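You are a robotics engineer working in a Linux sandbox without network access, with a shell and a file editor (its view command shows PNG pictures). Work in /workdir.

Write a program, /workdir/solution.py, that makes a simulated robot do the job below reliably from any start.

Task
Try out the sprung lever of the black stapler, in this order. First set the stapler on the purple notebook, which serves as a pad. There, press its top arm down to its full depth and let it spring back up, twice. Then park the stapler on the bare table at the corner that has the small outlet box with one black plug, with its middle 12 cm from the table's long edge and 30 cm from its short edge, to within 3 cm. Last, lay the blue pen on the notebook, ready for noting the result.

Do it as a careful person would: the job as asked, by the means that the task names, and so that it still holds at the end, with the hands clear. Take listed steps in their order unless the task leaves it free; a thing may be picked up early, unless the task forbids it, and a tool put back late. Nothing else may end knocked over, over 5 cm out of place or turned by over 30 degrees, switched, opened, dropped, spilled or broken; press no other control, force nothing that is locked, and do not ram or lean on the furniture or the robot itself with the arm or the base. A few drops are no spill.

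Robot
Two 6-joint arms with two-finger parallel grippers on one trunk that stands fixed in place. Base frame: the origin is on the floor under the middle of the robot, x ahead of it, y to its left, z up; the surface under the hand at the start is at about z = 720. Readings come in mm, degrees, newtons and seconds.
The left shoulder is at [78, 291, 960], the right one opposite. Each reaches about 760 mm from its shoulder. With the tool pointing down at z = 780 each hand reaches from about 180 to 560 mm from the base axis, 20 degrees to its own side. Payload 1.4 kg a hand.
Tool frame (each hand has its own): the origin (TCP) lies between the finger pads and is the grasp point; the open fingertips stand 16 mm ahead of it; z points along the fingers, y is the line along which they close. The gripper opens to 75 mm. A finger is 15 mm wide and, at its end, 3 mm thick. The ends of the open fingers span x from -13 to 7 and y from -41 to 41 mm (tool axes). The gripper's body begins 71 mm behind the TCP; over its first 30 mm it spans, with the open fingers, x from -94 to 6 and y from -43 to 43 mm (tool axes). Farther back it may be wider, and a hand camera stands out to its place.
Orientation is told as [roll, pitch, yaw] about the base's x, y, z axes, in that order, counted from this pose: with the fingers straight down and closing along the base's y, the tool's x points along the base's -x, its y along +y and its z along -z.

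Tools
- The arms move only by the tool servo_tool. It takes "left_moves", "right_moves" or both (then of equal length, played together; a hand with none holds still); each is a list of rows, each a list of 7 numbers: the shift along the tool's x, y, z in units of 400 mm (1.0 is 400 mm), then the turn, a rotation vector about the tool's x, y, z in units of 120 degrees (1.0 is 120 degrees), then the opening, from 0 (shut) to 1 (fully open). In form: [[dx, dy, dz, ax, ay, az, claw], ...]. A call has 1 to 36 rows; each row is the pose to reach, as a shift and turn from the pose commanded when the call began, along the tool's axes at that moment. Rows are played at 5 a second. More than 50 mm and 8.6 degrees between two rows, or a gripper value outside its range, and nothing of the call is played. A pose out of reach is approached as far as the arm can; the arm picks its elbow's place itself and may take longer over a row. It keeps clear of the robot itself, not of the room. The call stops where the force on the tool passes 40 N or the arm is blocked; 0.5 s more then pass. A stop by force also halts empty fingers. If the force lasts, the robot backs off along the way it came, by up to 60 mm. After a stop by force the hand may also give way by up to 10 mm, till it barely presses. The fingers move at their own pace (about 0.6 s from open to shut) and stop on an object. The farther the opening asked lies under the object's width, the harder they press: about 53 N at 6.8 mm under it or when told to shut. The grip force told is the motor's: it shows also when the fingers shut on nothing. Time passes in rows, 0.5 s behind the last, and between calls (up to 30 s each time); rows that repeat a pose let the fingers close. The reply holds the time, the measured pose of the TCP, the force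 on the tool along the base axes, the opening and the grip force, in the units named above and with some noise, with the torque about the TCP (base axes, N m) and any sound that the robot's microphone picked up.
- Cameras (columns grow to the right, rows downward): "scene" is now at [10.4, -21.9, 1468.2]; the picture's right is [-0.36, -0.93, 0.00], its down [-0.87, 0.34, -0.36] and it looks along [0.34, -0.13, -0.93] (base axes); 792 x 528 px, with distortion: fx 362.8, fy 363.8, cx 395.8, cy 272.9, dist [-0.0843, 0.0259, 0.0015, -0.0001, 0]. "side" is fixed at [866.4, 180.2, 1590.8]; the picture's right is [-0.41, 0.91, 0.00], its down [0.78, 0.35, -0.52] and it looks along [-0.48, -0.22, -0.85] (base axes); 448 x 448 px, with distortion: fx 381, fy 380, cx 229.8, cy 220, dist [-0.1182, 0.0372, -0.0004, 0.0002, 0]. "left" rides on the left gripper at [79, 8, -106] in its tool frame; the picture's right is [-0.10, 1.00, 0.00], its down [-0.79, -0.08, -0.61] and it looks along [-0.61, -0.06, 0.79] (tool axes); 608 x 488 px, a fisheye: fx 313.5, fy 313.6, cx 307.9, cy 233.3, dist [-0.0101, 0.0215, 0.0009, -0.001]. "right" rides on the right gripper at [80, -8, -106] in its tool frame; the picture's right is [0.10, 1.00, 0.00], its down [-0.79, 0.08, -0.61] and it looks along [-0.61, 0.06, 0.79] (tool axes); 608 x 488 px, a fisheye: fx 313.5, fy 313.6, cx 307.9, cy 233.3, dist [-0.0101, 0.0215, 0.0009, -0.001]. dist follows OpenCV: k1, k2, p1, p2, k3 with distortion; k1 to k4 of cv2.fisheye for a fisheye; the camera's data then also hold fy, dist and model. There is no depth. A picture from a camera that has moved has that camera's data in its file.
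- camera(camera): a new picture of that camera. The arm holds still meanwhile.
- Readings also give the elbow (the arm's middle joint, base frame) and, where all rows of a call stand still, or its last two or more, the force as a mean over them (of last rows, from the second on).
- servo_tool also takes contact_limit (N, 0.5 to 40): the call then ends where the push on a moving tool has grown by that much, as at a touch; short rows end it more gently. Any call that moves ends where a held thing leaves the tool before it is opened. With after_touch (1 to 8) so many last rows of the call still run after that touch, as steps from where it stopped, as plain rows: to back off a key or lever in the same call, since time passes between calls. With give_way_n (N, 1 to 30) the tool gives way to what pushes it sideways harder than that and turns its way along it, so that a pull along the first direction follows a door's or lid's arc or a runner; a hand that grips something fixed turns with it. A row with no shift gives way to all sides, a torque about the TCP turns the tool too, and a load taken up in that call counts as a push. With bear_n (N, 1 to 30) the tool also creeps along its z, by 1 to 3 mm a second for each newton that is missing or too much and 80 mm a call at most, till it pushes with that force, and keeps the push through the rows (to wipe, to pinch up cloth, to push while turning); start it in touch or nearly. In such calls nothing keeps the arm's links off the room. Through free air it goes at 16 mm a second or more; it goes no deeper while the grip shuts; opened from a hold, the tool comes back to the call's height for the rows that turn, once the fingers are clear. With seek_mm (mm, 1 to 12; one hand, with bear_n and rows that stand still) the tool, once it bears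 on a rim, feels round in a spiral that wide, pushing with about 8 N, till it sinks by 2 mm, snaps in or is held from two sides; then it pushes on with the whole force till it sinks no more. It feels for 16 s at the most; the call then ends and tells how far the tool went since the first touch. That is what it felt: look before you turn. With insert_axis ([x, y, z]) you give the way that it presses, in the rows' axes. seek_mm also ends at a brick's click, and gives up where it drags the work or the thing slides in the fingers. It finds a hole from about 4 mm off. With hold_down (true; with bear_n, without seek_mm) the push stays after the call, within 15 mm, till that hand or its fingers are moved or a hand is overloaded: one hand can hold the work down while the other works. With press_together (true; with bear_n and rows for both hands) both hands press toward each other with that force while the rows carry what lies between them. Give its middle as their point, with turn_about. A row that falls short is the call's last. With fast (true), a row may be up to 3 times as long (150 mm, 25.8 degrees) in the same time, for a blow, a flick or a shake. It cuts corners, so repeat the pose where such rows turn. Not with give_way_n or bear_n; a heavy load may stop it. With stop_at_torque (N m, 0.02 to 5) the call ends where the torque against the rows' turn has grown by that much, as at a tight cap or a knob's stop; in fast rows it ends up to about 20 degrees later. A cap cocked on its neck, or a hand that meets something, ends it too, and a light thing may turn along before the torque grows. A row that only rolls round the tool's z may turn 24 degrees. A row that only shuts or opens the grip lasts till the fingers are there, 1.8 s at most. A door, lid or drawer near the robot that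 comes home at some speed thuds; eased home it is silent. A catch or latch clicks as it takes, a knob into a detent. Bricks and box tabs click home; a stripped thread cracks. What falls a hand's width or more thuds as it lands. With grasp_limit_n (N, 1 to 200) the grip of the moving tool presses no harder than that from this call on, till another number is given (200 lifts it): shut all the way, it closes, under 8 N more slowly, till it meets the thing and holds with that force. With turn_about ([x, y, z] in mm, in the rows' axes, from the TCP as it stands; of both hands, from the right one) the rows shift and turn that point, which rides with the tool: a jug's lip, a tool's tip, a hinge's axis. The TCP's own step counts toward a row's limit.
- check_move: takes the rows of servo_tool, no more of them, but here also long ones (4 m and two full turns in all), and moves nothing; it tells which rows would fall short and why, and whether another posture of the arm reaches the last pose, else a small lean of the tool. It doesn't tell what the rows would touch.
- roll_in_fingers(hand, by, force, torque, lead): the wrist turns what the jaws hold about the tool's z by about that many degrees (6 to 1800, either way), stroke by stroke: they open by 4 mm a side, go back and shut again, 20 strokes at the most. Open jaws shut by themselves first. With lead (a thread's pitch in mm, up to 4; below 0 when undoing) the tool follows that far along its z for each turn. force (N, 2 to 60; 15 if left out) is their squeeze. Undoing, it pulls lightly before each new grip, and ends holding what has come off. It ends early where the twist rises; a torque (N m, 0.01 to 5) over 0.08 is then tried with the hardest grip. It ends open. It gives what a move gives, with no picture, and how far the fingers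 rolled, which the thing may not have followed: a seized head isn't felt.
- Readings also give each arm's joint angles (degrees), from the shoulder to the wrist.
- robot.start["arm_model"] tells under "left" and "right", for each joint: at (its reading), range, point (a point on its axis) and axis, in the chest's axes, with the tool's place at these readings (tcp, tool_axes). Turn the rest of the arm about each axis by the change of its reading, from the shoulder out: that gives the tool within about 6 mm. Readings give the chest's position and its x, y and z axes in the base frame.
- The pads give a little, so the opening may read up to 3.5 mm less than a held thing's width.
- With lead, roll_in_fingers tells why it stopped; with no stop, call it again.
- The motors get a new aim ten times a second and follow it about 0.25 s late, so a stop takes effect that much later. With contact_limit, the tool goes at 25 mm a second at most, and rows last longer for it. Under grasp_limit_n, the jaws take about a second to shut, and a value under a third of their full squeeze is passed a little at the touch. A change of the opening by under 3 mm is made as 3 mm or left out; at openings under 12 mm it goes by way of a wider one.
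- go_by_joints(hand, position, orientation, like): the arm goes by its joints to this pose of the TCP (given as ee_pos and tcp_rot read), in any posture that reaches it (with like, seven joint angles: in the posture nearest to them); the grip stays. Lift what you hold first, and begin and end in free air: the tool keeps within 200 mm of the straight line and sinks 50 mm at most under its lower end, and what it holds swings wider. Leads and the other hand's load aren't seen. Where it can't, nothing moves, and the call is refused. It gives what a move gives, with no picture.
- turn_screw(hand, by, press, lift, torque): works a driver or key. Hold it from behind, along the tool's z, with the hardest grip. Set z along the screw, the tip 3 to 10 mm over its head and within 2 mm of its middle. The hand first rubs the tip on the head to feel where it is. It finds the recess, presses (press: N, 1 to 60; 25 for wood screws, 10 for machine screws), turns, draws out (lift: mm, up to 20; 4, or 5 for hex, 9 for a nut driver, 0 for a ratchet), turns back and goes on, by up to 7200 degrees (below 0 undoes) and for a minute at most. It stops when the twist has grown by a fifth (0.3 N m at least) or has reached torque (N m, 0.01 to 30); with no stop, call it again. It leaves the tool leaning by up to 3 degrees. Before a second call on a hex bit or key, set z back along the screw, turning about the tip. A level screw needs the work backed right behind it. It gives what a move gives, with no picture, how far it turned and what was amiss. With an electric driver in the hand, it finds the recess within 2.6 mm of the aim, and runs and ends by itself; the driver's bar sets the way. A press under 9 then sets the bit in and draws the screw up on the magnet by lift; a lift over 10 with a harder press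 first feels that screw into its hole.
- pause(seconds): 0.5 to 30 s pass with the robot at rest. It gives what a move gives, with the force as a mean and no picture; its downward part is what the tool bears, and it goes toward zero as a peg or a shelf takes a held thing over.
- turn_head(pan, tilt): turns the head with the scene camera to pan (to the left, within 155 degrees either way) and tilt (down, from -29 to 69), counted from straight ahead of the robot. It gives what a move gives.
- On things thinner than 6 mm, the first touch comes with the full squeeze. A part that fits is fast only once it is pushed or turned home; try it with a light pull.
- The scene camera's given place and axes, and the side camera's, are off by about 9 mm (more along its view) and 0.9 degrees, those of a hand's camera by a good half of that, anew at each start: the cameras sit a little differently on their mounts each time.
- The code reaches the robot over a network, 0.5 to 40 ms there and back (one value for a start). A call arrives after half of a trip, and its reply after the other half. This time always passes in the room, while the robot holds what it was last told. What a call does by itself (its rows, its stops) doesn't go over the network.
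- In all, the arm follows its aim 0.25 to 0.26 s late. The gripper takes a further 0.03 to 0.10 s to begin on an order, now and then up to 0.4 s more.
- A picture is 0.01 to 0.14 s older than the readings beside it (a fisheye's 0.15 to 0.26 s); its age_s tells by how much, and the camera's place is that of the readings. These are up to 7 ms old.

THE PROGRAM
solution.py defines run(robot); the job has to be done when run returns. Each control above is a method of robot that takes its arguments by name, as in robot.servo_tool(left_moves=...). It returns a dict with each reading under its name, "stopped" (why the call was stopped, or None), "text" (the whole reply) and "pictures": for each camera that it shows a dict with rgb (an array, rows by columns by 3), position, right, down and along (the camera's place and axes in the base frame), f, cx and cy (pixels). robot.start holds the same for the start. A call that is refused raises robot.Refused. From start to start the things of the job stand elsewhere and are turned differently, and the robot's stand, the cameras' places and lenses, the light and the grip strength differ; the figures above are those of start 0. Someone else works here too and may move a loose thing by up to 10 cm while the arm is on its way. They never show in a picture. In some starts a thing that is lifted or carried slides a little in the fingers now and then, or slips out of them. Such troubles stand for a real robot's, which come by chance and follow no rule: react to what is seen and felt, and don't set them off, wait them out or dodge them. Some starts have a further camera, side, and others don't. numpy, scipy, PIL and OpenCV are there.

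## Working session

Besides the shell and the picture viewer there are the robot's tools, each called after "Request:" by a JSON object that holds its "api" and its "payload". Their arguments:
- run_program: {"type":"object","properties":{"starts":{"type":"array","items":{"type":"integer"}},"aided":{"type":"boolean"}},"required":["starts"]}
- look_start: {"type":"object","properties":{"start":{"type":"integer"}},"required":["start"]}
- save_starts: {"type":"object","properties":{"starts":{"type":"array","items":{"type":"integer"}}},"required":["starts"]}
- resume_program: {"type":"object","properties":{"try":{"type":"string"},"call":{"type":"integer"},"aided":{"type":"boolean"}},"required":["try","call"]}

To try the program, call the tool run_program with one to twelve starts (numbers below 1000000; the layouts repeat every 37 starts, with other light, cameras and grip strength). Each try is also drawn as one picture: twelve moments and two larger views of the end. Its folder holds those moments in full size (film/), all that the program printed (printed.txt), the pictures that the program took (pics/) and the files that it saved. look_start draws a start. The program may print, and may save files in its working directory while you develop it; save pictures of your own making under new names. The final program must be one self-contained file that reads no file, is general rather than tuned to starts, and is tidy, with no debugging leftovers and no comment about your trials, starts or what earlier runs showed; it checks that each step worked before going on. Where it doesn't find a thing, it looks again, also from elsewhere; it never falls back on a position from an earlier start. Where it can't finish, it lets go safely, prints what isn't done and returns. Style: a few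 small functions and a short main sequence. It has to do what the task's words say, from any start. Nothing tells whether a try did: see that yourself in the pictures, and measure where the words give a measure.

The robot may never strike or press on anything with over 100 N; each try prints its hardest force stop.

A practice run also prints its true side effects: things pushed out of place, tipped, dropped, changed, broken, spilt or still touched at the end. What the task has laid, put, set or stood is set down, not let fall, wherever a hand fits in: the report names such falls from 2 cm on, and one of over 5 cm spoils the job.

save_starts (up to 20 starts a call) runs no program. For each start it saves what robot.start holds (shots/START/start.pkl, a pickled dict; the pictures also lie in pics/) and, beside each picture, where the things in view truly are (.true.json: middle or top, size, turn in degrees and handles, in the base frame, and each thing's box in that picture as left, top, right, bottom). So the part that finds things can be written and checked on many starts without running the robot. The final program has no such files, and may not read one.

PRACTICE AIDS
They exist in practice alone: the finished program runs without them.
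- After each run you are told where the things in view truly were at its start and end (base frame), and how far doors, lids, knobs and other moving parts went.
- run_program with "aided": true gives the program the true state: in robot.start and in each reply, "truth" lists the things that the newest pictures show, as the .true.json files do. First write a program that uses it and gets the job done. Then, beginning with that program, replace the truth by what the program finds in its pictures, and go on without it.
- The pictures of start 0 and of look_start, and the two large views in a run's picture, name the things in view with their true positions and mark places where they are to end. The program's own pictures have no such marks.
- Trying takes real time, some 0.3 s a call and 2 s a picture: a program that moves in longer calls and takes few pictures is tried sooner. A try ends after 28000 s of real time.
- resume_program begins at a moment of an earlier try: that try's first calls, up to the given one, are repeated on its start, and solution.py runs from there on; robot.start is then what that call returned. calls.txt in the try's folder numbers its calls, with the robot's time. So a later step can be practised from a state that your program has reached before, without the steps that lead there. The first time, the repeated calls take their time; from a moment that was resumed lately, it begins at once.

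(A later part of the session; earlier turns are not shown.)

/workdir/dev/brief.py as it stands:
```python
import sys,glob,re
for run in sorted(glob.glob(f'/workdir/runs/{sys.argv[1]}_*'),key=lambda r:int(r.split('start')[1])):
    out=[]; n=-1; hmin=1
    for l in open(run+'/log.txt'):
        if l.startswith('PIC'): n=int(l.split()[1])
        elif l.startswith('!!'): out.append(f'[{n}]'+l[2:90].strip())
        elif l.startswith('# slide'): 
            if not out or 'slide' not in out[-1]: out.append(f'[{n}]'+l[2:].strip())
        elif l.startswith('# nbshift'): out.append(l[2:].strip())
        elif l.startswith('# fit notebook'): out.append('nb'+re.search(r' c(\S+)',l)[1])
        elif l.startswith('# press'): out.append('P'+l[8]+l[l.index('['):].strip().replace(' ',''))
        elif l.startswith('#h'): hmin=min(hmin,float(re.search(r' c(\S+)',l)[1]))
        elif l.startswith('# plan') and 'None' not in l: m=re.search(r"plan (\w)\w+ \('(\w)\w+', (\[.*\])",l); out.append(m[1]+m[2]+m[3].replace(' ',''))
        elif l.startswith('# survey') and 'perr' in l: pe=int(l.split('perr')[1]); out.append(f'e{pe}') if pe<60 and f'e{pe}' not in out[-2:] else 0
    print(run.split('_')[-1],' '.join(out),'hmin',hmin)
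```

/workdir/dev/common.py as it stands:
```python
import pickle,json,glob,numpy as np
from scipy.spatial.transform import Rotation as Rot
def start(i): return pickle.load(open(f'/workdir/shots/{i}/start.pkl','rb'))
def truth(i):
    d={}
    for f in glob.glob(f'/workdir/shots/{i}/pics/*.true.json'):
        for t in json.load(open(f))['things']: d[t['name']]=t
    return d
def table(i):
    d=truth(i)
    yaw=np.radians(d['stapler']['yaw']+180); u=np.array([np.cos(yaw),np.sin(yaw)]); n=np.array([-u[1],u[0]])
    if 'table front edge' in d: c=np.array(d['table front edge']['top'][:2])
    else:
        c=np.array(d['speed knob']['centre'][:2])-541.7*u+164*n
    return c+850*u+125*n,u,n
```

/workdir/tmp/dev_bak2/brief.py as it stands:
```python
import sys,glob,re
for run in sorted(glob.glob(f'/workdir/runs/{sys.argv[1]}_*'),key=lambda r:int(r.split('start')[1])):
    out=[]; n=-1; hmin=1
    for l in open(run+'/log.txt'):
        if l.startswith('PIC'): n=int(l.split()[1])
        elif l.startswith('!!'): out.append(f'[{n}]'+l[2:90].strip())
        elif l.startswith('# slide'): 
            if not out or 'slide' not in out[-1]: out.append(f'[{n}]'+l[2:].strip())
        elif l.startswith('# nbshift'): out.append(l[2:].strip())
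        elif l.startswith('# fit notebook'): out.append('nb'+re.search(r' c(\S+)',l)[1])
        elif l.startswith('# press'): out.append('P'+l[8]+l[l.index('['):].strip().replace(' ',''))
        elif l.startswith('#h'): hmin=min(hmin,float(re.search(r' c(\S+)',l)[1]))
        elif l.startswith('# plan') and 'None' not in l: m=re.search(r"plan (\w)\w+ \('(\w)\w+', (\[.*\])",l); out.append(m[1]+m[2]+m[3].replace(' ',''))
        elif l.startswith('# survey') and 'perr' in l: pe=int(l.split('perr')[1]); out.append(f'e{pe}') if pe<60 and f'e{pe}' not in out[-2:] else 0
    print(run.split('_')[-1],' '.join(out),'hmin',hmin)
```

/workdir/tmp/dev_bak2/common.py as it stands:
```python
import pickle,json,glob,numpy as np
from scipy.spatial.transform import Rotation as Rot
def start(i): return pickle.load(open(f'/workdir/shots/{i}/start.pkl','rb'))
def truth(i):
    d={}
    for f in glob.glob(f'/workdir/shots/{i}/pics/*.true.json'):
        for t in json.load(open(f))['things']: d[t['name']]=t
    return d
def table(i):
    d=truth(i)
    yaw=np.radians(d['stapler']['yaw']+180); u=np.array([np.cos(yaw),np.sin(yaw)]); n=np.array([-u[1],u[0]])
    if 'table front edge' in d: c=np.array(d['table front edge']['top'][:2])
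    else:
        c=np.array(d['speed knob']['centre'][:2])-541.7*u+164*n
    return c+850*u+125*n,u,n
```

Request:
{"api": "run_program", "payload": {"starts": [37,38,39,40,50,51,52,53,55,56,57,59]}}

```text
start 37: the program ran to its end; ended at 356 s after 267 calls; force stops 0; side effects: none; picture: runs/025_start37/film.png
truly, at the start (base frame, mm): stapler middle [637.0, -5.0, 736.0], turned -135.0 degrees; notebook middle [322.0, -165.0, 726.0], turned 124.0 degrees; stapler arm middle [636.0, -6.0, 761.0], turned to -0.0 degrees (shut 0.0, open 9.0); table front edge top [202.0, -357.0, 720.0], turned -135.0 degrees; pen middle [708.0, 161.0, 725.0], turned 175.0 degrees; test probe middle [526.0, -257.0, 726.0], turned -135.0 degrees; printed wheel middle [615.0, -194.0, 760.0], turned to 0.0 degrees (shut 0.0, open 360.0); long link middle [408.0, -436.0, 728.0], turned -127.0 degrees; red meter lead middle [477.0, -428.0, 726.0]; USB cable middle [625.0, -312.0, 735.0]; motor test rig middle [666.0, -143.0, 751.0], turned -135.0 degrees; insulated screwdriver middle [256.0, -513.0, 726.0], turned 135.0 degrees
truly, at the end (base frame, mm): stapler middle [568.0, 39.0, 736.0], turned -37.0 degrees; notebook middle [323.0, -165.0, 726.0], turned 124.0 degrees; stapler arm middle [569.0, 38.0, 761.0], turned to -0.0 degrees (shut 0.0, open 9.0); table front edge top [202.0, -357.0, 720.0], turned -135.0 degrees; pen middle [342.0, -134.0, 738.0], turned 67.0 degrees; short link middle [281.0, -551.0, 728.0], turned -155.0 degrees; insulated screwdriver middle [256.0, -513.0, 726.0], turned 135.0 degrees; long link middle [408.0, -436.0, 728.0], turned -127.0 degrees; circuit board middle [163.0, -643.0, 726.0], turned -130.0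 degrees; enter key middle [444.0, -678.0, 739.0], slid to -0.0 (shut 0.0, open 2.0); red meter lead middle [477.0, -428.0, 726.0]; cross screwdriver middle [212.0, -749.0, 735.0], turned -131.0 degrees; space bar middle [535.0, -562.0, 739.0], slid to -0.0 (shut 0.0, open 2.0); laptop middle [529.0, -601.0, 729.0], turned -142.0 degrees; solder dispenser middle [290.0, -806.0, 729.0], turned 145.0 degrees; laptop lid middle [621.0, -720.0, 847.0], turned to 112.1 degrees (shut 0.0, open 130.0)
truly, parts that move: stapler arm turns from 0 (shut) to 9 (open) degrees: -0 at the start, -0 to 9 on the way, -0 at the end; printed wheel turns from 0 (shut) to 360 (open) degrees: 0 at the start, 0 to 0 on the way, 0 at the end; enter key slides from 0 (shut) to 2 (open) mm: -0 at the start, -0 to -0 on the way, -0 at the end; space bar slides from 0 (shut) to 2 (open) mm: -0 at the start, -0 to -0 on the way, -0 at the end; laptop lid turns from 0 (shut) to 130 (open) degrees: 112.1 at the start, 112.1 to 112.1 on the way, 112.1 at the end; speed knob turns from 0 (shut) to 270 (open) degrees: 0 at the start, 0 to 0 on the way, 0 at the end; direction switch turns from -25 (shut) to 25 (open) degrees: -0 at the start, -0 to -0 on the way, -0 at the end; test button slides from 0 (shut) to 2 (open) mm: -0 at the start, -0 to -0 on the way, -0 at the end
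Done.

start 38: the program ran to its end; ended at 409 s after 300 calls; force stops 0; side effects: none; picture: runs/025_start38/film.png
truly, at the start (base frame, mm): stapler middle [473.0, 22.0, 736.0], turned -135.0 degrees; notebook middle [288.0, -191.0, 726.0], turned 135.0 degrees; stapler arm middle [472.0, 21.0, 761.0], turned to -0.0 degrees (shut 0.0, open 9.0); table front edge top [166.0, -392.0, 720.0], turned -135.0 degrees; pen middle [686.0, 204.0, 725.0], turned 24.0 degrees; test probe middle [491.0, -293.0, 726.0], turned -135.0 degrees; printed wheel middle [580.0, -229.0, 760.0], turned to 0.0 degrees (shut 0.0, open 360.0); motor test rig middle [631.0, -178.0, 751.0], turned -135.0 degrees; speed knob middle [665.0, -125.0, 752.0], turned to 0.0 degrees (shut 0.0, open 270.0); long link middle [373.0, -472.0, 728.0], turned -127.0 degrees; USB cable middle [590.0, -347.0, 735.0]; USB plug middle [672.0, -244.0, 752.0], turned -141.0 degrees; red meter lead middle [442.0, -463.0, 726.0]; black meter lead middle [693.0, -212.0, 732.0]
truly, at the end (base frame, mm): stapler middle [546.0, -2.0, 736.0], turned -49.0 degrees; notebook middle [293.0, -193.0, 726.0], turned 135.0 degrees; stapler arm middle [547.0, -4.0, 761.0], turned to -0.0 degrees (shut 0.0, open 9.0); table front edge top [166.0, -392.0, 720.0], turned -135.0 degrees; pen middle [307.0, -166.0, 737.0], turned -108.0 degrees; insulated screwdriver middle [220.0, -549.0, 726.0], turned 135.0 degrees; short link middle [246.0, -587.0, 728.0], turned -155.0 degrees; long link middle [373.0, -472.0, 728.0], turned -127.0 degrees; red meter lead middle [442.0, -463.0, 726.0]; enter key middle [409.0, -713.0, 739.0], slid to -0.0 (shut 0.0, open 2.0); space bar middle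 [500.0, -598.0, 739.0], slid to -0.0 (shut 0.0, open 2.0); circuit board middle [127.0, -679.0, 726.0], turned -130.0 degrees; laptop middle [493.0, -636.0, 729.0], turned -142.0 degrees; cross screwdriver middle [177.0, -785.0, 735.0], turned -131.0 degrees; laptop lid middle [585.0, -756.0, 847.0], turned to 112.1 degrees (shut 0.0, open 130.0); solder dispenser middle [254.0, -841.0, 729.0], turned 145.0 degrees
truly, parts that move: stapler arm turns from 0 (shut) to 9 (open) degrees: -0 at the start, -0 to 9 on the way, -0 at the end; printed wheel turns from 0 (shut) to 360 (open) degrees: 0 at the start, 0 to 0 on the way, 0 at the end; speed knob turns from 0 (shut) to 270 (open) degrees: 0 at the start, 0 to 0 on the way, 0 at the end; enter key slides from 0 (shut) to 2 (open) mm: -0 at the start, -0 to -0 on the way, -0 at the end; space bar slides from 0 (shut) to 2 (open) mm: -0 at the start, -0 to -0 on the way, -0 at the end; laptop lid turns from 0 (shut) to 130 (open) degrees: 112.1 at the start, 112.1 to 112.1 on the way, 112.1 at the end; meter dial turns from 0 (shut) to 270 (open) degrees: 0 at the start, 0 to 0 on the way, 0 at the end; test button slides from 0 (shut) to 2 (open) mm: -0 at the start, -0 to -0 on the way, -0 at the end
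Trouble with the step 'set the stapler on the notebook': the stapler has moved
Done.

start 39: the program ran to its end; ended at 337 s after 255 calls; force stops 0; side effects: none; picture: runs/025_start39/film.png
truly, at the start (base frame, mm): stapler middle [515.0, -132.0, 736.0], turned -135.0 degrees; notebook middle [286.0, -287.0, 726.0], turned -67.0 degrees; stapler arm middle [514.0, -133.0, 761.0], turned to -0.0 degrees (shut 0.0, open 9.0); table front edge top [131.0, -428.0, 720.0], turned -135.0 degrees; pen middle [586.0, 56.0, 725.0], turned 132.0 degrees; test probe middle [456.0, -328.0, 726.0], turned -135.0 degrees; printed wheel middle [545.0, -264.0, 760.0], turned to 0.0 degrees (shut 0.0, open 360.0); motor test rig middle [595.0, -214.0, 751.0], turned -135.0 degrees; speed knob middle [630.0, -160.0, 752.0], turned to 0.0 degrees (shut 0.0, open 270.0); USB cable middle [554.0, -383.0, 735.0]; long link middle [337.0, -507.0, 728.0], turned -127.0 degrees; USB plug middle [637.0, -279.0, 752.0], turned -141.0 degrees; red meter lead middle [406.0, -498.0, 726.0]
truly, at the end (base frame, mm): stapler middle [520.0, -45.0, 736.0], turned -131.0 degrees; notebook middle [286.0, -287.0, 726.0], turned -67.0 degrees; stapler arm middle [520.0, -46.0, 761.0], turned to -0.0 degrees (shut 0.0, open 9.0); table front edge top [131.0, -428.0, 720.0], turned -135.0 degrees; pen middle [301.0, -269.0, 738.0], turned 107.0 degrees; long link middle [337.0, -507.0, 728.0], turned -127.0 degrees; insulated screwdriver middle [185.0, -584.0, 726.0], turned 135.0 degrees; short link middle [210.0, -622.0, 728.0], turned -155.0 degrees; red meter lead middle [406.0, -498.0, 726.0]; space bar middle [464.0, -633.0, 739.0], slid to -0.0 (shut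 0.0, open 2.0); laptop middle [458.0, -672.0, 729.0], turned -142.0 degrees; enter key middle [373.0, -748.0, 739.0], slid to -0.0 (shut 0.0, open 2.0); test probe middle [456.0, -328.0, 726.0], turned -135.0 degrees; circuit board middle [92.0, -714.0, 726.0], turned -130.0 degrees; USB cable middle [554.0, -383.0, 735.0]; meter dial middle [597.0, -450.0, 755.0], turned to 0.0 degrees (shut 0.0, open 270.0)
truly, parts that move: stapler arm turns from 0 (shut) to 9 (open) degrees: -0 at the start, -0 to 9 on the way, -0 at the end; printed wheel turns from 0 (shut) to 360 (open) degrees: 0 at the start, 0 to 0 on the way, 0 at the end; speed knob turns from 0 (shut) to 270 (open) degrees: 0 at the start, 0 to 0 on the way, 0 at the end; space bar slides from 0 (shut) to 2 (open) mm: -0 at the start, -0 to -0 on the way, -0 at the end; enter key slides from 0 (shut) to 2 (open) mm: -0 at the start, -0 to -0 on the way, -0 at the end; meter dial turns from 0 (shut) to 270 (open) degrees: 0 at the start, 0 to 0 on the way, 0 at the end; test button slides from 0 (shut) to 2 (open) mm: -0 at the start, -0 to -0 on the way, -0 at the end; direction switch turns from -25 (shut) to 25 (open) degrees: -0 at the start, -0 to -0 on the way, -0 at the end
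Trouble with the step 'set the stapler on the notebook': the stapler has moved
Done.

start 40: the program ran to its end; ended at 331 s after 248 calls; force stops 0; side effects: none; picture: runs/025_start40/film.png
truly, at the start (base frame, mm): stapler middle [549.0, 76.0, 736.0], turned -135.0 degrees; notebook middle [345.0, -90.0, 726.0], turned 30.0 degrees; stapler arm middle [548.0, 75.0, 761.0], turned to -0.0 degrees (shut 0.0, open 9.0); table front edge top [166.0, -322.0, 720.0], turned -135.0 degrees; pen middle [613.0, 231.0, 725.0], turned -130.0 degrees; test probe middle [491.0, -222.0, 726.0], turned -135.0 degrees; printed wheel middle [580.0, -158.0, 760.0], turned to 0.0 degrees (shut 0.0, open 360.0); long link middle [373.0, -401.0, 728.0], turned -127.0 degrees; motor test rig middle [631.0, -107.0, 751.0], turned -135.0 degrees
truly, at the end (base frame, mm): stapler middle [545.0, 71.0, 736.0], turned -34.0 degrees; notebook middle [346.0, -91.0, 726.0], turned 30.0 degrees; stapler arm middle [547.0, 70.0, 761.0], turned to -0.0 degrees (shut 0.0, open 9.0); table front edge top [166.0, -322.0, 720.0], turned -135.0 degrees; pen middle [343.0, -83.0, 739.0], turned 170.0 degrees; short link middle [246.0, -516.0, 728.0], turned -155.0 degrees; insulated screwdriver middle [220.0, -478.0, 726.0], turned 135.0 degrees; enter key middle [409.0, -642.0, 739.0], slid to -0.0 (shut 0.0, open 2.0); long link middle [373.0, -401.0, 728.0], turned -127.0 degrees; circuit board middle [127.0, -608.0, 726.0], turned -130.0 degrees; cross screwdriver middle [177.0, -714.0, 735.0], turned -131.0 degrees; space bar middle [500.0, -527.0, 739.0], slid to -0.0 (shut 0.0, open 2.0); laptop middle [493.0, -565.0, 729.0], turned -142.0 degrees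; red meter lead middle [442.0, -392.0, 726.0]; solder dispenser middle [255.0, -770.0, 729.0], turned 145.0 degrees; laptop lid middle [585.0, -685.0, 847.0], turned to 112.1 degrees (shut 0.0, open 130.0)
truly, parts that move: stapler arm turns from 0 (shut) to 9 (open) degrees: -0 at the start, -0 to 9 on the way, -0 at the end; printed wheel turns from 0 (shut) to 360 (open) degrees: 0 at the start, 0 to 0 on the way, 0 at the end; enter key slides from 0 (shut) to 2 (open) mm: -0 at the start, -0 to -0 on the way, -0 at the end; space bar slides from 0 (shut) to 2 (open) mm: -0 at the start, -0 to -0 on the way, -0 at the end; laptop lid turns from 0 (shut) to 130 (open) degrees: 112.1 at the start, 112.1 to 112.1 on the way, 112.1 at the end; laptop power key slides from 0 (shut) to 2 (open) mm: -0 at the start, -0 to -0 on the way, -0 at the end; speed knob turns from 0 (shut) to 270 (open) degrees: 0 at the start, 0 to 0 on the way, 0 at the end; direction switch turns from -25 (shut) to 25 (open) degrees: -0 at the start, -0 to -0 on the way, -0 at the end
Done.

start 50: the program ran to its end; ended at 348 s after 268 calls; force stops 0; side effects: none; picture: runs/025_start50/film.png
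truly, at the start (base frame, mm): stapler middle [576.0, -114.0, 736.0], turned -135.0 degrees; notebook middle [303.0, -264.0, 726.0], turned -133.0 degrees; stapler arm middle [575.0, -115.0, 761.0], turned to -0.0 degrees (shut 0.0, open 9.0); table front edge top [131.0, -428.0, 720.0], turned -135.0 degrees; pen middle [683.0, 157.0, 725.0], turned -38.0 degrees; test probe middle [456.0, -328.0, 726.0], turned -135.0 degrees; printed wheel middle [545.0, -264.0, 760.0], turned to 0.0 degrees (shut 0.0, open 360.0); motor test rig middle [595.0, -214.0, 751.0], turned -135.0 degrees; long link middle [337.0, -507.0, 728.0], turned -127.0 degrees; speed knob middle [630.0, -160.0, 752.0], turned to 0.0 degrees (shut 0.0, open 270.0); USB cable middle [554.0, -383.0, 735.0]; red meter lead middle [406.0, -498.0, 726.0]; USB plug middle [637.0, -279.0, 752.0], turned -141.0 degrees
truly, at the end (base frame, mm): stapler middle [516.0, -38.0, 736.0], turned 118.0 degrees; notebook middle [303.0, -263.0, 726.0], turned -133.0 degrees; stapler arm middle [515.0, -37.0, 761.0], turned to -0.0 degrees (shut 0.0, open 9.0); table front edge top [131.0, -428.0, 720.0], turned -135.0 degrees; pen middle [299.0, -253.0, 738.0], turned -61.0 degrees; long link middle [337.0, -507.0, 728.0], turned -127.0 degrees; insulated screwdriver middle [185.0, -584.0, 726.0], turned 135.0 degrees; red meter lead middle [406.0, -498.0, 726.0]; short link middle [210.0, -622.0, 728.0], turned -155.0 degrees; space bar middle [464.0, -633.0, 739.0], slid to -0.0 (shut 0.0, open 2.0); laptop middle [458.0, -672.0, 729.0], turned -142.0 degrees; test probe middle [456.0, -328.0, 726.0], turned -135.0 degrees; enter key middle [373.0, -748.0, 739.0], slid to -0.0 (shut 0.0, open 2.0); USB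 cable middle [554.0, -383.0, 735.0]; circuit board middle [92.0, -714.0, 726.0], turned -130.0 degrees; meter dial middle [597.0, -450.0, 755.0], turned to 0.0 degrees (shut 0.0, open 270.0)
truly, parts that move: stapler arm turns from 0 (shut) to 9 (open) degrees: -0 at the start, -0 to 9 on the way, -0 at the end; printed wheel turns from 0 (shut) to 360 (open) degrees: 0 at the start, 0 to 0 on the way, 0 at the end; speed knob turns from 0 (shut) to 270 (open) degrees: 0 at the start, 0 to 0 on the way, 0 at the end; space bar slides from 0 (shut) to 2 (open) mm: -0 at the start, -0 to -0 on the way, -0 at the end; enter key slides from 0 (shut) to 2 (open) mm: -0 at the start, -0 to -0 on the way, -0 at the end; meter dial turns from 0 (shut) to 270 (open) degrees: 0 at the start, 0 to 0 on the way, 0 at the end; direction switch turns from -25 (shut) to 25 (open) degrees: -0 at the start, -0 to -0 on the way, -0 at the end; test button slides from 0 (shut) to 2 (open) mm: -0 at the start, -0 to -0 on the way, -0 at the end
Done.

start 51: the program ran to its end; ended at 314 s after 238 calls; force stops 0; side effects: none; picture: runs/025_start51/film.png
truly, at the start (base frame, mm): stapler middle [498.0, -21.0, 736.0], turned -135.0 degrees; notebook middle [310.0, -141.0, 726.0], turned 141.0 degrees; stapler arm middle [497.0, -22.0, 761.0], turned to -0.0 degrees (shut 0.0, open 9.0); table front edge top [131.0, -357.0, 720.0], turned -135.0 degrees; pen middle [579.0, 185.0, 725.0], turned 128.0 degrees; test probe middle [456.0, -257.0, 726.0], turned -135.0 degrees; printed wheel middle [545.0, -194.0, 760.0], turned to 0.0 degrees (shut 0.0, open 360.0); motor test rig middle [595.0, -143.0, 751.0], turned -135.0 degrees; USB cable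 middle [554.0, -312.0, 735.0]; speed knob middle [630.0, -90.0, 752.0], turned to 0.0 degrees (shut 0.0, open 270.0); USB plug middle [637.0, -209.0, 752.0], turned -141.0 degrees; long link middle [337.0, -436.0, 728.0], turned -127.0 degrees; red meter lead middle [406.0, -428.0, 726.0]; black meter lead middle [657.0, -176.0, 732.0]; meter dial middle [597.0, -379.0, 755.0], turned to 0.0 degrees (shut 0.0, open 270.0); wire connector middle [707.0, -325.0, 881.0], turned -147.0 degrees
truly, at the end (base frame, mm): stapler middle [506.0, 48.0, 736.0], turned -77.0 degrees; notebook middle [310.0, -141.0, 726.0], turned 141.0 degrees; stapler arm middle [507.0, 46.0, 761.0], turned to -0.0 degrees (shut 0.0, open 9.0); table front edge top [131.0, -357.0, 720.0], turned -135.0 degrees; pen middle [320.0, -120.0, 739.0], turned 81.0 degrees; short link middle [210.0, -551.0, 728.0], turned -155.0 degrees; insulated screwdriver middle [185.0, -514.0, 726.0], turned 135.0 degrees; long link middle [337.0, -436.0, 728.0], turned -127.0 degrees; enter key middle [373.0, -678.0, 739.0], slid to -0.0 (shut 0.0, open 2.0); red meter lead middle [406.0, -428.0, 726.0]; space bar middle [464.0, -562.0, 739.0], slid to -0.0 (shut 0.0, open 2.0); laptop middle [458.0, -601.0, 729.0], turned -142.0 degrees; circuit board middle [92.0, -643.0, 726.0], turned -130.0 degrees; laptop lid middle [550.0, -721.0, 847.0], turned to 112.1 degrees (shut 0.0, open 130.0); cross screwdriver middle [141.0, -750.0, 735.0], turned -131.0 degrees; solder dispenser middle [219.0, -806.0, 729.0], turned 145.0 degrees
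truly, parts that move: stapler arm turns from 0 (shut) to 9 (open) degrees: -0 at the start, -0 to 9 on the way, -0 at the end; printed wheel turns from 0 (shut) to 360 (open) degrees: 0 at the start, 0 to 0 on the way, 0 at the end; speed knob turns from 0 (shut) to 270 (open) degrees: 0 at the start, 0 to 0 on the way, 0 at the end; meter dial turns from 0 (shut) to 270 (open) degrees: 0 at the start, 0 to 0 on the way, 0 at the end; enter key slides from 0 (shut) to 2 (open) mm: -0 at the start, -0 to -0 on the way, -0 at the end; space bar slides from 0 (shut) to 2 (open) mm: -0 at the start, -0 to -0 on the way, -0 at the end; laptop lid turns from 0 (shut) to 130 (open) degrees: 112.1 at the start, 112.1 to 112.1 on the way, 112.1 at the end; laptop power key slides from 0 (shut) to 2 (open) mm: -0 at the start, -0 to -0 on the way, -0 at the end
Done.

start 52: the program ran to its end; ended at 332 s after 250 calls; force stops 0; side effects: none; picture: runs/025_start52/film.png
truly, at the start (base frame, mm): stapler middle [422.0, 66.0, 736.0], turned -135.0 degrees; notebook middle [306.0, -124.0, 726.0], turned 133.0 degrees; stapler arm middle [421.0, 65.0, 761.0], turned to -0.0 degrees (shut 0.0, open 9.0); table front edge top [166.0, -322.0, 720.0], turned -135.0 degrees; pen middle [665.0, 185.0, 725.0], turned 42.0 degrees; test probe middle [491.0, -222.0, 726.0], turned -135.0 degrees; printed wheel middle [580.0, -158.0, 760.0], turned to 0.0 degrees (shut 0.0, open 360.0); long link middle [373.0, -401.0, 728.0], turned -127.0 degrees
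truly, at the end (base frame, mm): stapler middle [543.0, 75.0, 736.0], turned -48.0 degrees; notebook middle [306.0, -124.0, 726.0], turned 133.0 degrees; stapler arm middle [544.0, 74.0, 761.0], turned to -0.0 degrees (shut 0.0, open 9.0); table front edge top [166.0, -322.0, 720.0], turned -135.0 degrees; pen middle [316.0, -101.0, 738.0], turned -108.0 degrees; short link middle [246.0, -516.0, 728.0], turned -155.0 degrees; insulated screwdriver middle [220.0, -478.0, 726.0], turned 135.0 degrees; enter key middle [409.0, -642.0, 739.0], slid to -0.0 (shut 0.0, open 2.0); circuit board middle [127.0, -608.0, 726.0], turned -130.0 degrees; long link middle [373.0, -401.0, 728.0], turned -127.0 degrees; cross screwdriver middle [177.0, -714.0, 735.0], turned -131.0 degrees; space bar middle [500.0, -527.0, 739.0], slid to -0.0 (shut 0.0, open 2.0); laptop middle [493.0, -565.0, 729.0], turned -142.0 degrees; red meter lead middle [442.0, -392.0, 726.0]; solder dispenser middle [255.0, -770.0, 729.0], turned 145.0 degrees; laptop lid middle [585.0, -685.0, 847.0], turned to 112.1 degrees (shut 0.0, open 130.0)
truly, parts that move: stapler arm turns from 0 (shut) to 9 (open) degrees: -0 at the start, -0 to 9 on the way, -0 at the end; printed wheel turns from 0 (shut) to 360 (open) degrees: 0 at the start, 0 to 0 on the way, 0 at the end; enter key slides from 0 (shut) to 2 (open) mm: -0 at the start, -0 to -0 on the way, -0 at the end; space bar slides from 0 (shut) to 2 (open) mm: -0 at the start, -0 to -0 on the way, -0 at the end; laptop lid turns from 0 (shut) to 130 (open) degrees: 112.1 at the start, 112.1 to 112.1 on the way, 112.1 at the end; speed knob turns from 0 (shut) to 270 (open) degrees: 0 at the start, 0 to 0 on the way, 0 at the end; test button slides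 from 0 (shut) to 2 (open) mm: -0 at the start, -0 to -0 on the way, -0 at the end; direction switch turns from -25 (shut) to 25 (open) degrees: -0 at the start, -0 to -0 on the way, -0 at the end
Done.

start 53: the program ran to its end; ended at 325 s after 239 calls; force stops 0; side effects: none; picture: runs/025_start53/film.png
truly, at the start (base frame, mm): stapler middle [441.0, 61.0, 736.0], turned -135.0 degrees; notebook middle [284.0, -160.0, 726.0], turned -135.0 degrees; stapler arm middle [440.0, 60.0, 761.0], turned to -0.0 degrees (shut 0.0, open 9.0); table front edge top [96.0, -392.0, 720.0], turned -135.0 degrees; pen middle [592.0, 103.0, 725.0], turned -168.0 degrees; printed wheel middle [509.0, -229.0, 760.0], turned to 0.0 degrees (shut 0.0, open 360.0); test probe middle [420.0, -293.0, 726.0], turned -135.0 degrees; motor test rig middle [560.0, -178.0, 751.0], turned -135.0 degrees; speed knob middle [595.0, -125.0, 752.0], turned to 0.0 degrees (shut 0.0, open 270.0); direction switch middle [611.0, -151.0, 756.0], turned to -0.0 degrees (shut -25.0, open 25.0); USB plug middle [601.0, -244.0, 752.0], turned -141.0 degrees; USB cable middle [519.0, -347.0, 735.0]; black meter lead middle [622.0, -212.0, 732.0]; long link middle [302.0, -472.0, 728.0], turned -127.0 degrees; red meter lead middle [371.0, -463.0, 726.0]; breadboard middle [672.0, -226.0, 730.0], turned -141.0 degrees
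truly, at the end (base frame, mm): stapler middle [464.0, 3.0, 736.0], turned 13.0 degrees; notebook middle [284.0, -160.0, 726.0], turned -135.0 degrees; stapler arm middle [465.0, 3.0, 761.0], turned to -0.0 degrees (shut 0.0, open 9.0); table front edge top [96.0, -392.0, 720.0], turned -135.0 degrees; pen middle [297.0, -149.0, 737.0], turned 105.0 degrees; long link middle [302.0, -472.0, 728.0], turned -127.0 degrees; red meter lead middle [371.0, -463.0, 726.0]; insulated screwdriver middle [149.0, -549.0, 726.0], turned 135.0 degrees; short link middle [175.0, -587.0, 728.0], turned -155.0 degrees; space bar middle [429.0, -598.0, 739.0], slid to -0.0 (shut 0.0, open 2.0); laptop middle [423.0, -636.0, 729.0], turned -142.0 degrees; enter key middle [338.0, -713.0, 739.0], slid to -0.0 (shut 0.0, open 2.0); laptop lid middle [515.0, -756.0, 847.0], turned to 112.1 degrees (shut 0.0, open 130.0); test probe middle [420.0, -293.0, 726.0], turned -135.0 degrees; circuit board middle [57.0, -679.0, 726.0], turned -130.0 degrees; meter dial middle [562.0, -414.0, 755.0], turned to 0.0 degrees (shut 0.0, open 270.0)
truly, parts that move: stapler arm turns from 0 (shut) to 9 (open) degrees: -0 at the start, -0 to 9 on the way, -0 at the end; printed wheel turns from 0 (shut) to 360 (open) degrees: 0 at the start, 0 to 0 on the way, 0 at the end; speed knob turns from 0 (shut) to 270 (open) degrees: 0 at the start, 0 to 0 on the way, 0 at the end; direction switch turns from -25 (shut) to 25 (open) degrees: -0 at the start, -0 to -0 on the way, -0 at the end; space bar slides from 0 (shut) to 2 (open) mm: -0 at the start, -0 to -0 on the way, -0 at the end; enter key slides from 0 (shut) to 2 (open) mm: -0 at the start, -0 to -0 on the way, -0 at the end; laptop lid turns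 from 0 (shut) to 130 (open) degrees: 112.1 at the start, 112.1 to 112.1 on the way, 112.1 at the end; meter dial turns from 0 (shut) to 270 (open) degrees: 0 at the start, 0 to 0 on the way, 0 at the end
Done.

start 55: the program ran to its end; ended at 320 s after 238 calls; force stops 0; side effects: none; picture: runs/025_start55/film.png
truly, at the start (base frame, mm): stapler middle [511.0, 3.0, 736.0], turned -135.0 degrees; notebook middle [293.0, -105.0, 726.0], turned -14.0 degrees; stapler arm middle [510.0, 2.0, 761.0], turned to -0.0 degrees (shut 0.0, open 9.0); table front edge top [95.0, -322.0, 720.0], turned -135.0 degrees; pen middle [648.0, 244.0, 725.0], turned 97.0 degrees; printed wheel middle [509.0, -158.0, 760.0], turned to 0.0 degrees (shut 0.0, open 360.0); test probe middle [420.0, -222.0, 726.0], turned -135.0 degrees; motor test rig middle [560.0, -107.0, 751.0], turned -135.0 degrees; USB cable middle [519.0, -277.0, 735.0]; USB plug middle [601.0, -173.0, 752.0], turned -141.0 degrees; speed knob middle [595.0, -54.0, 752.0], turned to 0.0 degrees (shut 0.0, open 270.0); direction switch middle [611.0, -81.0, 756.0], turned to -0.0 degrees (shut -25.0, open 25.0); black meter lead middle [622.0, -141.0, 732.0]; red meter lead middle [371.0, -392.0, 726.0]; meter dial middle [562.0, -344.0, 755.0], turned to 0.0 degrees (shut 0.0, open 270.0); long link middle [302.0, -401.0, 728.0], turned -127.0 degrees
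truly, at the end (base frame, mm): stapler middle [473.0, 75.0, 736.0], turned -82.0 degrees; notebook middle [293.0, -104.0, 726.0], turned -14.0 degrees; stapler arm middle [473.0, 73.0, 761.0], turned to -0.0 degrees (shut 0.0, open 9.0); table front edge top [95.0, -322.0, 720.0], turned -135.0 degrees; pen middle [300.0, -93.0, 737.0], turned 99.0 degrees; enter key middle [338.0, -642.0, 739.0], slid to -0.0 (shut 0.0, open 2.0); space bar middle [429.0, -527.0, 739.0], slid to -0.0 (shut 0.0, open 2.0); short link middle [175.0, -516.0, 728.0], turned -155.0 degrees; long link middle [302.0, -401.0, 728.0], turned -127.0 degrees; laptop middle [423.0, -565.0, 729.0], turned -142.0 degrees; insulated screwdriver middle [149.0, -478.0, 726.0], turned 135.0 degrees; red meter lead middle [371.0, -392.0, 726.0]; laptop lid middle [514.0, -685.0, 847.0], turned to 112.1 degrees (shut 0.0, open 130.0); circuit board middle [57.0, -608.0, 726.0], turned -130.0 degrees; cross screwdriver middle [106.0, -714.0, 735.0], turned -131.0 degrees; solder dispenser middle [184.0, -770.0, 729.0], turned 145.0 degrees
truly, parts that move: stapler arm turns from 0 (shut) to 9 (open) degrees: -0 at the start, -0 to 9 on the way, -0 at the end; printed wheel turns from 0 (shut) to 360 (open) degrees: 0 at the start, 0 to 0 on the way, 0 at the end; speed knob turns from 0 (shut) to 270 (open) degrees: 0 at the start, 0 to 0 on the way, 0 at the end; direction switch turns from -25 (shut) to 25 (open) degrees: -0 at the start, -0 to -0 on the way, -0 at the end; meter dial turns from 0 (shut) to 270 (open) degrees: 0 at the start, 0 to 0 on the way, 0 at the end; enter key slides from 0 (shut) to 2 (open) mm: -0 at the start, -0 to -0 on the way, -0 at the end; space bar slides from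 0 (shut) to 2 (open) mm: -0 at the start, -0 to -0 on the way, -0 at the end; laptop lid turns from 0 (shut) to 130 (open) degrees: 112.1 at the start, 112.1 to 112.1 on the way, 112.1 at the end
Done.

start 56: the program ran to its end; ended at 350 s after 252 calls; force stops 0; side effects: none; picture: runs/025_start56/film.png
truly, at the start (base frame, mm): stapler middle [429.0, 4.0, 736.0], turned -135.0 degrees; notebook middle [256.0, -283.0, 726.0], turned -132.0 degrees; stapler arm middle [428.0, 3.0, 761.0], turned to -0.0 degrees (shut 0.0, open 9.0); table front edge top [131.0, -428.0, 720.0], turned -135.0 degrees; pen middle [570.0, 127.0, 725.0], turned -107.0 degrees; printed wheel middle [545.0, -264.0, 760.0], turned to 0.0 degrees (shut 0.0, open 360.0); test probe middle [456.0, -328.0, 726.0], turned -135.0 degrees; motor test rig middle [595.0, -214.0, 751.0], turned -135.0 degrees; speed knob middle [630.0, -160.0, 752.0], turned to 0.0 degrees (shut 0.0, open 270.0); USB plug middle [637.0, -279.0, 752.0], turned -141.0 degrees; USB cable middle [554.0, -383.0, 735.0]; black meter lead middle [657.0, -247.0, 732.0]; long link middle [337.0, -507.0, 728.0], turned -127.0 degrees; red meter lead middle [406.0, -498.0, 726.0]; link wire middle [692.0, -253.0, 731.0], turned -141.0 degrees; link wire middle [692.0, -260.0, 731.0], turned -141.0 degrees
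truly, at the end (base frame, mm): stapler middle [514.0, -38.0, 736.0], turned -46.0 degrees; notebook middle [256.0, -283.0, 726.0], turned -132.0 degrees; stapler arm middle [515.0, -39.0, 761.0], turned to -0.0 degrees (shut 0.0, open 9.0); table front edge top [131.0, -428.0, 720.0], turned -135.0 degrees; pen middle [254.0, -279.0, 739.0], turned -84.0 degrees; long link middle [337.0, -507.0, 728.0], turned -127.0 degrees; insulated screwdriver middle [185.0, -584.0, 726.0], turned 135.0 degrees; short link middle [210.0, -622.0, 728.0], turned -155.0 degrees; red meter lead middle [406.0, -498.0, 726.0]; space bar middle [464.0, -633.0, 739.0], slid to -0.0 (shut 0.0, open 2.0); laptop middle [458.0, -672.0, 729.0], turned -142.0 degrees; enter key middle [373.0, -748.0, 739.0], slid to -0.0 (shut 0.0, open 2.0); test probe middle [456.0, -328.0, 726.0], turned -135.0 degrees; circuit board middle [92.0, -714.0, 726.0], turned -130.0 degrees; USB cable middle [554.0, -383.0, 735.0]; meter dial middle [597.0, -450.0, 755.0], turned to 0.0 degrees (shut 0.0, open 270.0)
truly, parts that move: stapler arm turns from 0 (shut) to 9 (open) degrees: -0 at the start, -0 to 9 on the way, -0 at the end; printed wheel turns from 0 (shut) to 360 (open) degrees: 0 at the start, 0 to 0 on the way, 0 at the end; speed knob turns from 0 (shut) to 270 (open) degrees: 0 at the start, 0 to 0 on the way, 0 at the end; space bar slides from 0 (shut) to 2 (open) mm: -0 at the start, -0 to -0 on the way, -0 at the end; enter key slides from 0 (shut) to 2 (open) mm: -0 at the start, -0 to -0 on the way, -0 at the end; meter dial turns from 0 (shut) to 270 (open) degrees: 0 at the start, 0 to 0 on the way, 0 at the end; laptop lid turns from 0 (shut) to 130 (open) degrees: 112.1 at the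 start, 112.1 to 112.1 on the way, 112.1 at the end; test button slides from 0 (shut) to 2 (open) mm: -0 at the start, -0 to -0 on the way, -0 at the end
Trouble with the step 'set the stapler on the notebook': the stapler has moved
Done.

start 57: the program ran to its end; ended at 323 s after 242 calls; force stops 0; side effects: none; picture: runs/025_start57/film.png
truly, at the start (base frame, mm): stapler middle [619.0, 24.0, 736.0], turned -135.0 degrees; notebook middle [354.0, -76.0, 726.0], turned 146.0 degrees; stapler arm middle [618.0, 23.0, 761.0], turned to -0.0 degrees (shut 0.0, open 9.0); table front edge top [166.0, -322.0, 720.0], turned -135.0 degrees; pen middle [635.0, 239.0, 725.0], turned 33.0 degrees; test probe middle [491.0, -222.0, 726.0], turned -135.0 degrees; printed wheel middle [580.0, -158.0, 760.0], turned to 0.0 degrees (shut 0.0, open 360.0); long link middle [373.0, -401.0, 728.0], turned -127.0 degrees; red meter lead middle [442.0, -392.0, 726.0]; USB cable middle [590.0, -276.0, 735.0]; motor test rig middle [631.0, -107.0, 751.0], turned -135.0 degrees; insulated screwdriver middle [220.0, -478.0, 726.0], turned 135.0 degrees; speed knob middle [665.0, -54.0, 752.0], turned to 0.0 degrees (shut 0.0, open 270.0); USB plug middle [672.0, -173.0, 752.0], turned -141.0 degrees; meter dial middle [633.0, -344.0, 755.0], turned to 0.0 degrees (shut 0.0, open 270.0)
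truly, at the end (base frame, mm): stapler middle [541.0, 72.0, 736.0], turned -50.0 degrees; notebook middle [354.0, -76.0, 726.0], turned 146.0 degrees; stapler arm middle [542.0, 71.0, 761.0], turned to -0.0 degrees (shut 0.0, open 9.0); table front edge top [166.0, -322.0, 720.0], turned -135.0 degrees; pen middle [355.0, -64.0, 737.0], turned 21.0 degrees; short link middle [246.0, -516.0, 728.0], turned -155.0 degrees; insulated screwdriver middle [220.0, -478.0, 726.0], turned 135.0 degrees; enter key middle [409.0, -642.0, 739.0], slid to -0.0 (shut 0.0, open 2.0); long link middle [373.0, -401.0, 728.0], turned -127.0 degrees; circuit board middle [127.0, -608.0, 726.0], turned -130.0 degrees; cross screwdriver middle [177.0, -714.0, 735.0], turned -131.0 degrees; space bar middle [500.0, -527.0, 739.0], slid to -0.0 (shut 0.0, open 2.0); laptop middle [493.0, -565.0, 729.0], turned -142.0 degrees; red meter lead middle [442.0, -392.0, 726.0]; solder dispenser middle [255.0, -770.0, 729.0], turned 145.0 degrees; laptop lid middle [585.0, -685.0, 847.0], turned to 112.1 degrees (shut 0.0, open 130.0)
truly, parts that move: stapler arm turns from 0 (shut) to 9 (open) degrees: -0 at the start, -0 to 9 on the way, -0 at the end; printed wheel turns from 0 (shut) to 360 (open) degrees: 0 at the start, 0 to 0 on the way, 0 at the end; speed knob turns from 0 (shut) to 270 (open) degrees: 0 at the start, 0 to 0 on the way, 0 at the end; meter dial turns from 0 (shut) to 270 (open) degrees: 0 at the start, 0 to 0 on the way, 0 at the end; enter key slides from 0 (shut) to 2 (open) mm: -0 at the start, -0 to -0 on the way, -0 at the end; space bar slides from 0 (shut) to 2 (open) mm: -0 at the start, -0 to -0 on the way, -0 at the end; laptop lid turns from 0 (shut) to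 130 (open) degrees: 112.1 at the start, 112.1 to 112.1 on the way, 112.1 at the end; direction switch turns from -25 (shut) to 25 (open) degrees: -0 at the start, -0 to -0 on the way, -0 at the end
Done.

start 59: the program ran to its end; ended at 319 s after 242 calls; force stops 0; side effects: none; picture: runs/025_start59/film.png
truly, at the start (base frame, mm): stapler middle [476.0, 26.0, 736.0], turned -135.0 degrees; notebook middle [362.0, -164.0, 726.0], turned -37.0 degrees; stapler arm middle [475.0, 25.0, 761.0], turned to -0.0 degrees (shut 0.0, open 9.0); table front edge top [166.0, -392.0, 720.0], turned -135.0 degrees; pen middle [679.0, 224.0, 725.0], turned -55.0 degrees; test probe middle [491.0, -293.0, 726.0], turned -135.0 degrees; printed wheel middle [580.0, -229.0, 760.0], turned to 0.0 degrees (shut 0.0, open 360.0)
truly, at the end (base frame, mm): stapler middle [551.0, -4.0, 736.0], turned -134.0 degrees; notebook middle [362.0, -164.0, 726.0], turned -37.0 degrees; stapler arm middle [550.0, -5.0, 761.0], turned to -0.0 degrees (shut 0.0, open 9.0); table front edge top [166.0, -392.0, 720.0], turned -135.0 degrees; pen middle [372.0, -160.0, 739.0], turned -96.0 degrees; insulated screwdriver middle [220.0, -549.0, 726.0], turned 135.0 degrees; short link middle [246.0, -587.0, 728.0], turned -155.0 degrees; long link middle [373.0, -472.0, 728.0], turned -127.0 degrees; red meter lead middle [442.0, -463.0, 726.0]; space bar middle [500.0, -598.0, 739.0], slid to -0.0 (shut 0.0, open 2.0); enter key middle [409.0, -713.0, 739.0], slid to -0.0 (shut 0.0, open 2.0); circuit board middle [127.0, -679.0, 726.0], turned -130.0 degrees; laptop middle [493.0, -636.0, 729.0], turned -142.0 degrees; cross screwdriver middle [177.0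, -785.0, 735.0], turned -131.0 degrees; test probe middle [491.0, -293.0, 726.0], turned -135.0 degrees; laptop lid middle [585.0, -756.0, 847.0], turned to 112.1 degrees (shut 0.0, open 130.0)
truly, parts that move: stapler arm turns from 0 (shut) to 9 (open) degrees: -0 at the start, -0 to 9 on the way, -0 at the end; printed wheel turns from 0 (shut) to 360 (open) degrees: 0 at the start, 0 to 0 on the way, 0 at the end; space bar slides from 0 (shut) to 2 (open) mm: -0 at the start, -0 to -0 on the way, -0 at the end; enter key slides from 0 (shut) to 2 (open) mm: -0 at the start, -0 to -0 on the way, -0 at the end; laptop lid turns from 0 (shut) to 130 (open) degrees: 112.1 at the start, 112.1 to 112.1 on the way, 112.1 at the end; speed knob turns from 0 (shut) to 270 (open) degrees: 0 at the start, 0 to 0 on the way, 0 at the end; direction switch turns from -25 (shut) to 25 (open) degrees: -0 at the start, -0 to -0 on the way, -0 at the end; test button slides from 0 (shut) to 2 (open) mm: -0 at the start, -0 to -0 on the way, -0 at the end
Done.
```

```bash
cd /workdir/dev; python3 brief.py 025; cat goal.py; python3 goal.py 37 568 39 38 546 -2 39 520 -45 40 545 71 50 516 -38 51 506 48 52 543 75 53 464 3 55 473 75 56 514 -38 57 541 72 59 551 -4 60 510 36 97 513 35 62 588 35 85 556 -8
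```

```text
start37 sr[180,45,0,8,0] [13]slide [ 10.8   9.8 -40.2] nb0.39 [23]slide [  5.1  11.9 -40.7] Pr[0,18,0,0,0] sl[180,36,0,8,0] e14 pl[180,45,0,18,5] nb0.66 e14 hmin 0.52
start38 sr[0,25,0,8,0] [6]next_look the stapler has moved sr[0,10,0,-5,0] nb0.42 Pr[14,10,0,0,0] sl[180,36,0,8,0] e16 sl[180,36,0,8,0] e4 pl[-12,41,0,-18,5] nb0.73 e4 hmin 0.44
start39 sr[0,18,0,8,0] [6]next_look the stapler has moved sr[0,31,0,-5,0] nb0.44 Pr[0,10,0,0,0] sr[0,18,0,-5,0] e13 pl[180,36,0,36,4] nb0.76 e13 hmin 0.53
start40 e5 sr[0,41,0,-5,0] nb0.40 Pr[0,18,0,0,0] sl[180,31,0,8,0] e2 pl[156,31,0,0,4] nb0.53 e2 hmin 0.55
start50 sr[180,31,0,8,0] [20]slide [ 2.9 -2.6 -5.1] nb0.49 [22]slide [ 2.9 -3.3 -6.1] Pr[180,10,0,0,0] sl[180,41,0,8,0] e4 pl[12,41,0,-18,5] nb0.62 e5 hmin 0.46
start51 e59 sr[0,25,0,8,0] nb0.34 Pr[0,10,0,18,0] sl[180,31,0,-5,0] [30]slide [ 0.5 -0.4 -7.6] e14 pl[180,31,0,0,4] nb0.62 e13 hmin 0.49
start52 sr[180,25,0,-5,0] nb0.32 Pr[0,10,0,18,0] sl[180,31,0,-5,0] e6 pl[-36,41,0,18,5] nb0.45 e7 hmin 0.57
start53 sl[180,25,0,-5,0] nb0.36 Pr[-28,10,0,0,0] sr[0,25,0,-5,0] [32]slide [-1.7  3.2 -7.9] e14 pl[180,36,0,0,4] nb0.50 e14 hmin 0.37
start55 sr[0,25,0,-5,0] nb0.43 Pr[0,18,0,0,0] sl[180,25,0,-5,0] e6 pl[204,41,7,0,5] nb0.55 e6 hmin 0.52
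start56 sr[0,18,0,-5,0] [6]next_look the stapler has moved sr[0,18,0,8,0] nb0.39 Pr[0,10,0,0,0] sl[180,41,0,8,0] e4 pl[24,41,7,0,5] nb0.53 e4 hmin 0.47
start57 sr[0,45,0,-18,0] nb0.45 Pr[0,18,0,0,0] sl[180,31,0,8,0] e7 pl[-12,36,0,0,4] nb0.47 e7 hmin 0.56
start59 sr[0,25,0,-5,0] nb0.41 Pr[0,18,0,0,0] sr[0,31,0,-5,0] e6 pl[24,41,0,-18,5] nb0.60 e5 hmin 0.48
"""goal.py START X Y ... : parking error of the true end position, along the table's axes"""
import sys,numpy as np
from common import table
a=[int(v) for v in sys.argv[1:]]
for s,x,y in zip(a[::3],a[1::3],a[2::3]):
    C,u,n=table(s%37); d=C-[x,y]; print(s,'from short/long edge',int(round(d@u)),int(round(d@n)),'err',int(round(np.hypot(d@u-300,d@n-120))))
37 from short/long edge 311 104 err 20
38 from short/long edge 306 118 err 6
39 from short/long edge 304 129 err 10
40 from short/long edge 304 115 err 6
50 from short/long edge 302 121 err 2
51 from short/long edge 298 104 err 16
52 from short/long edge 303 111 err 10
53 from short/long edge 310 106 err 18
55 from short/long edge 303 112 err 9
56 from short/long edge 303 120 err 3
57 from short/long edge 306 112 err 10
59 from short/long edge 303 123 err 4
60 from short/long edge 304 115 err 6
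97 from short/long edge 303 118 err 3
62 from short/long edge 300 121 err 1
85 from short/long edge 303 129 err 10
```

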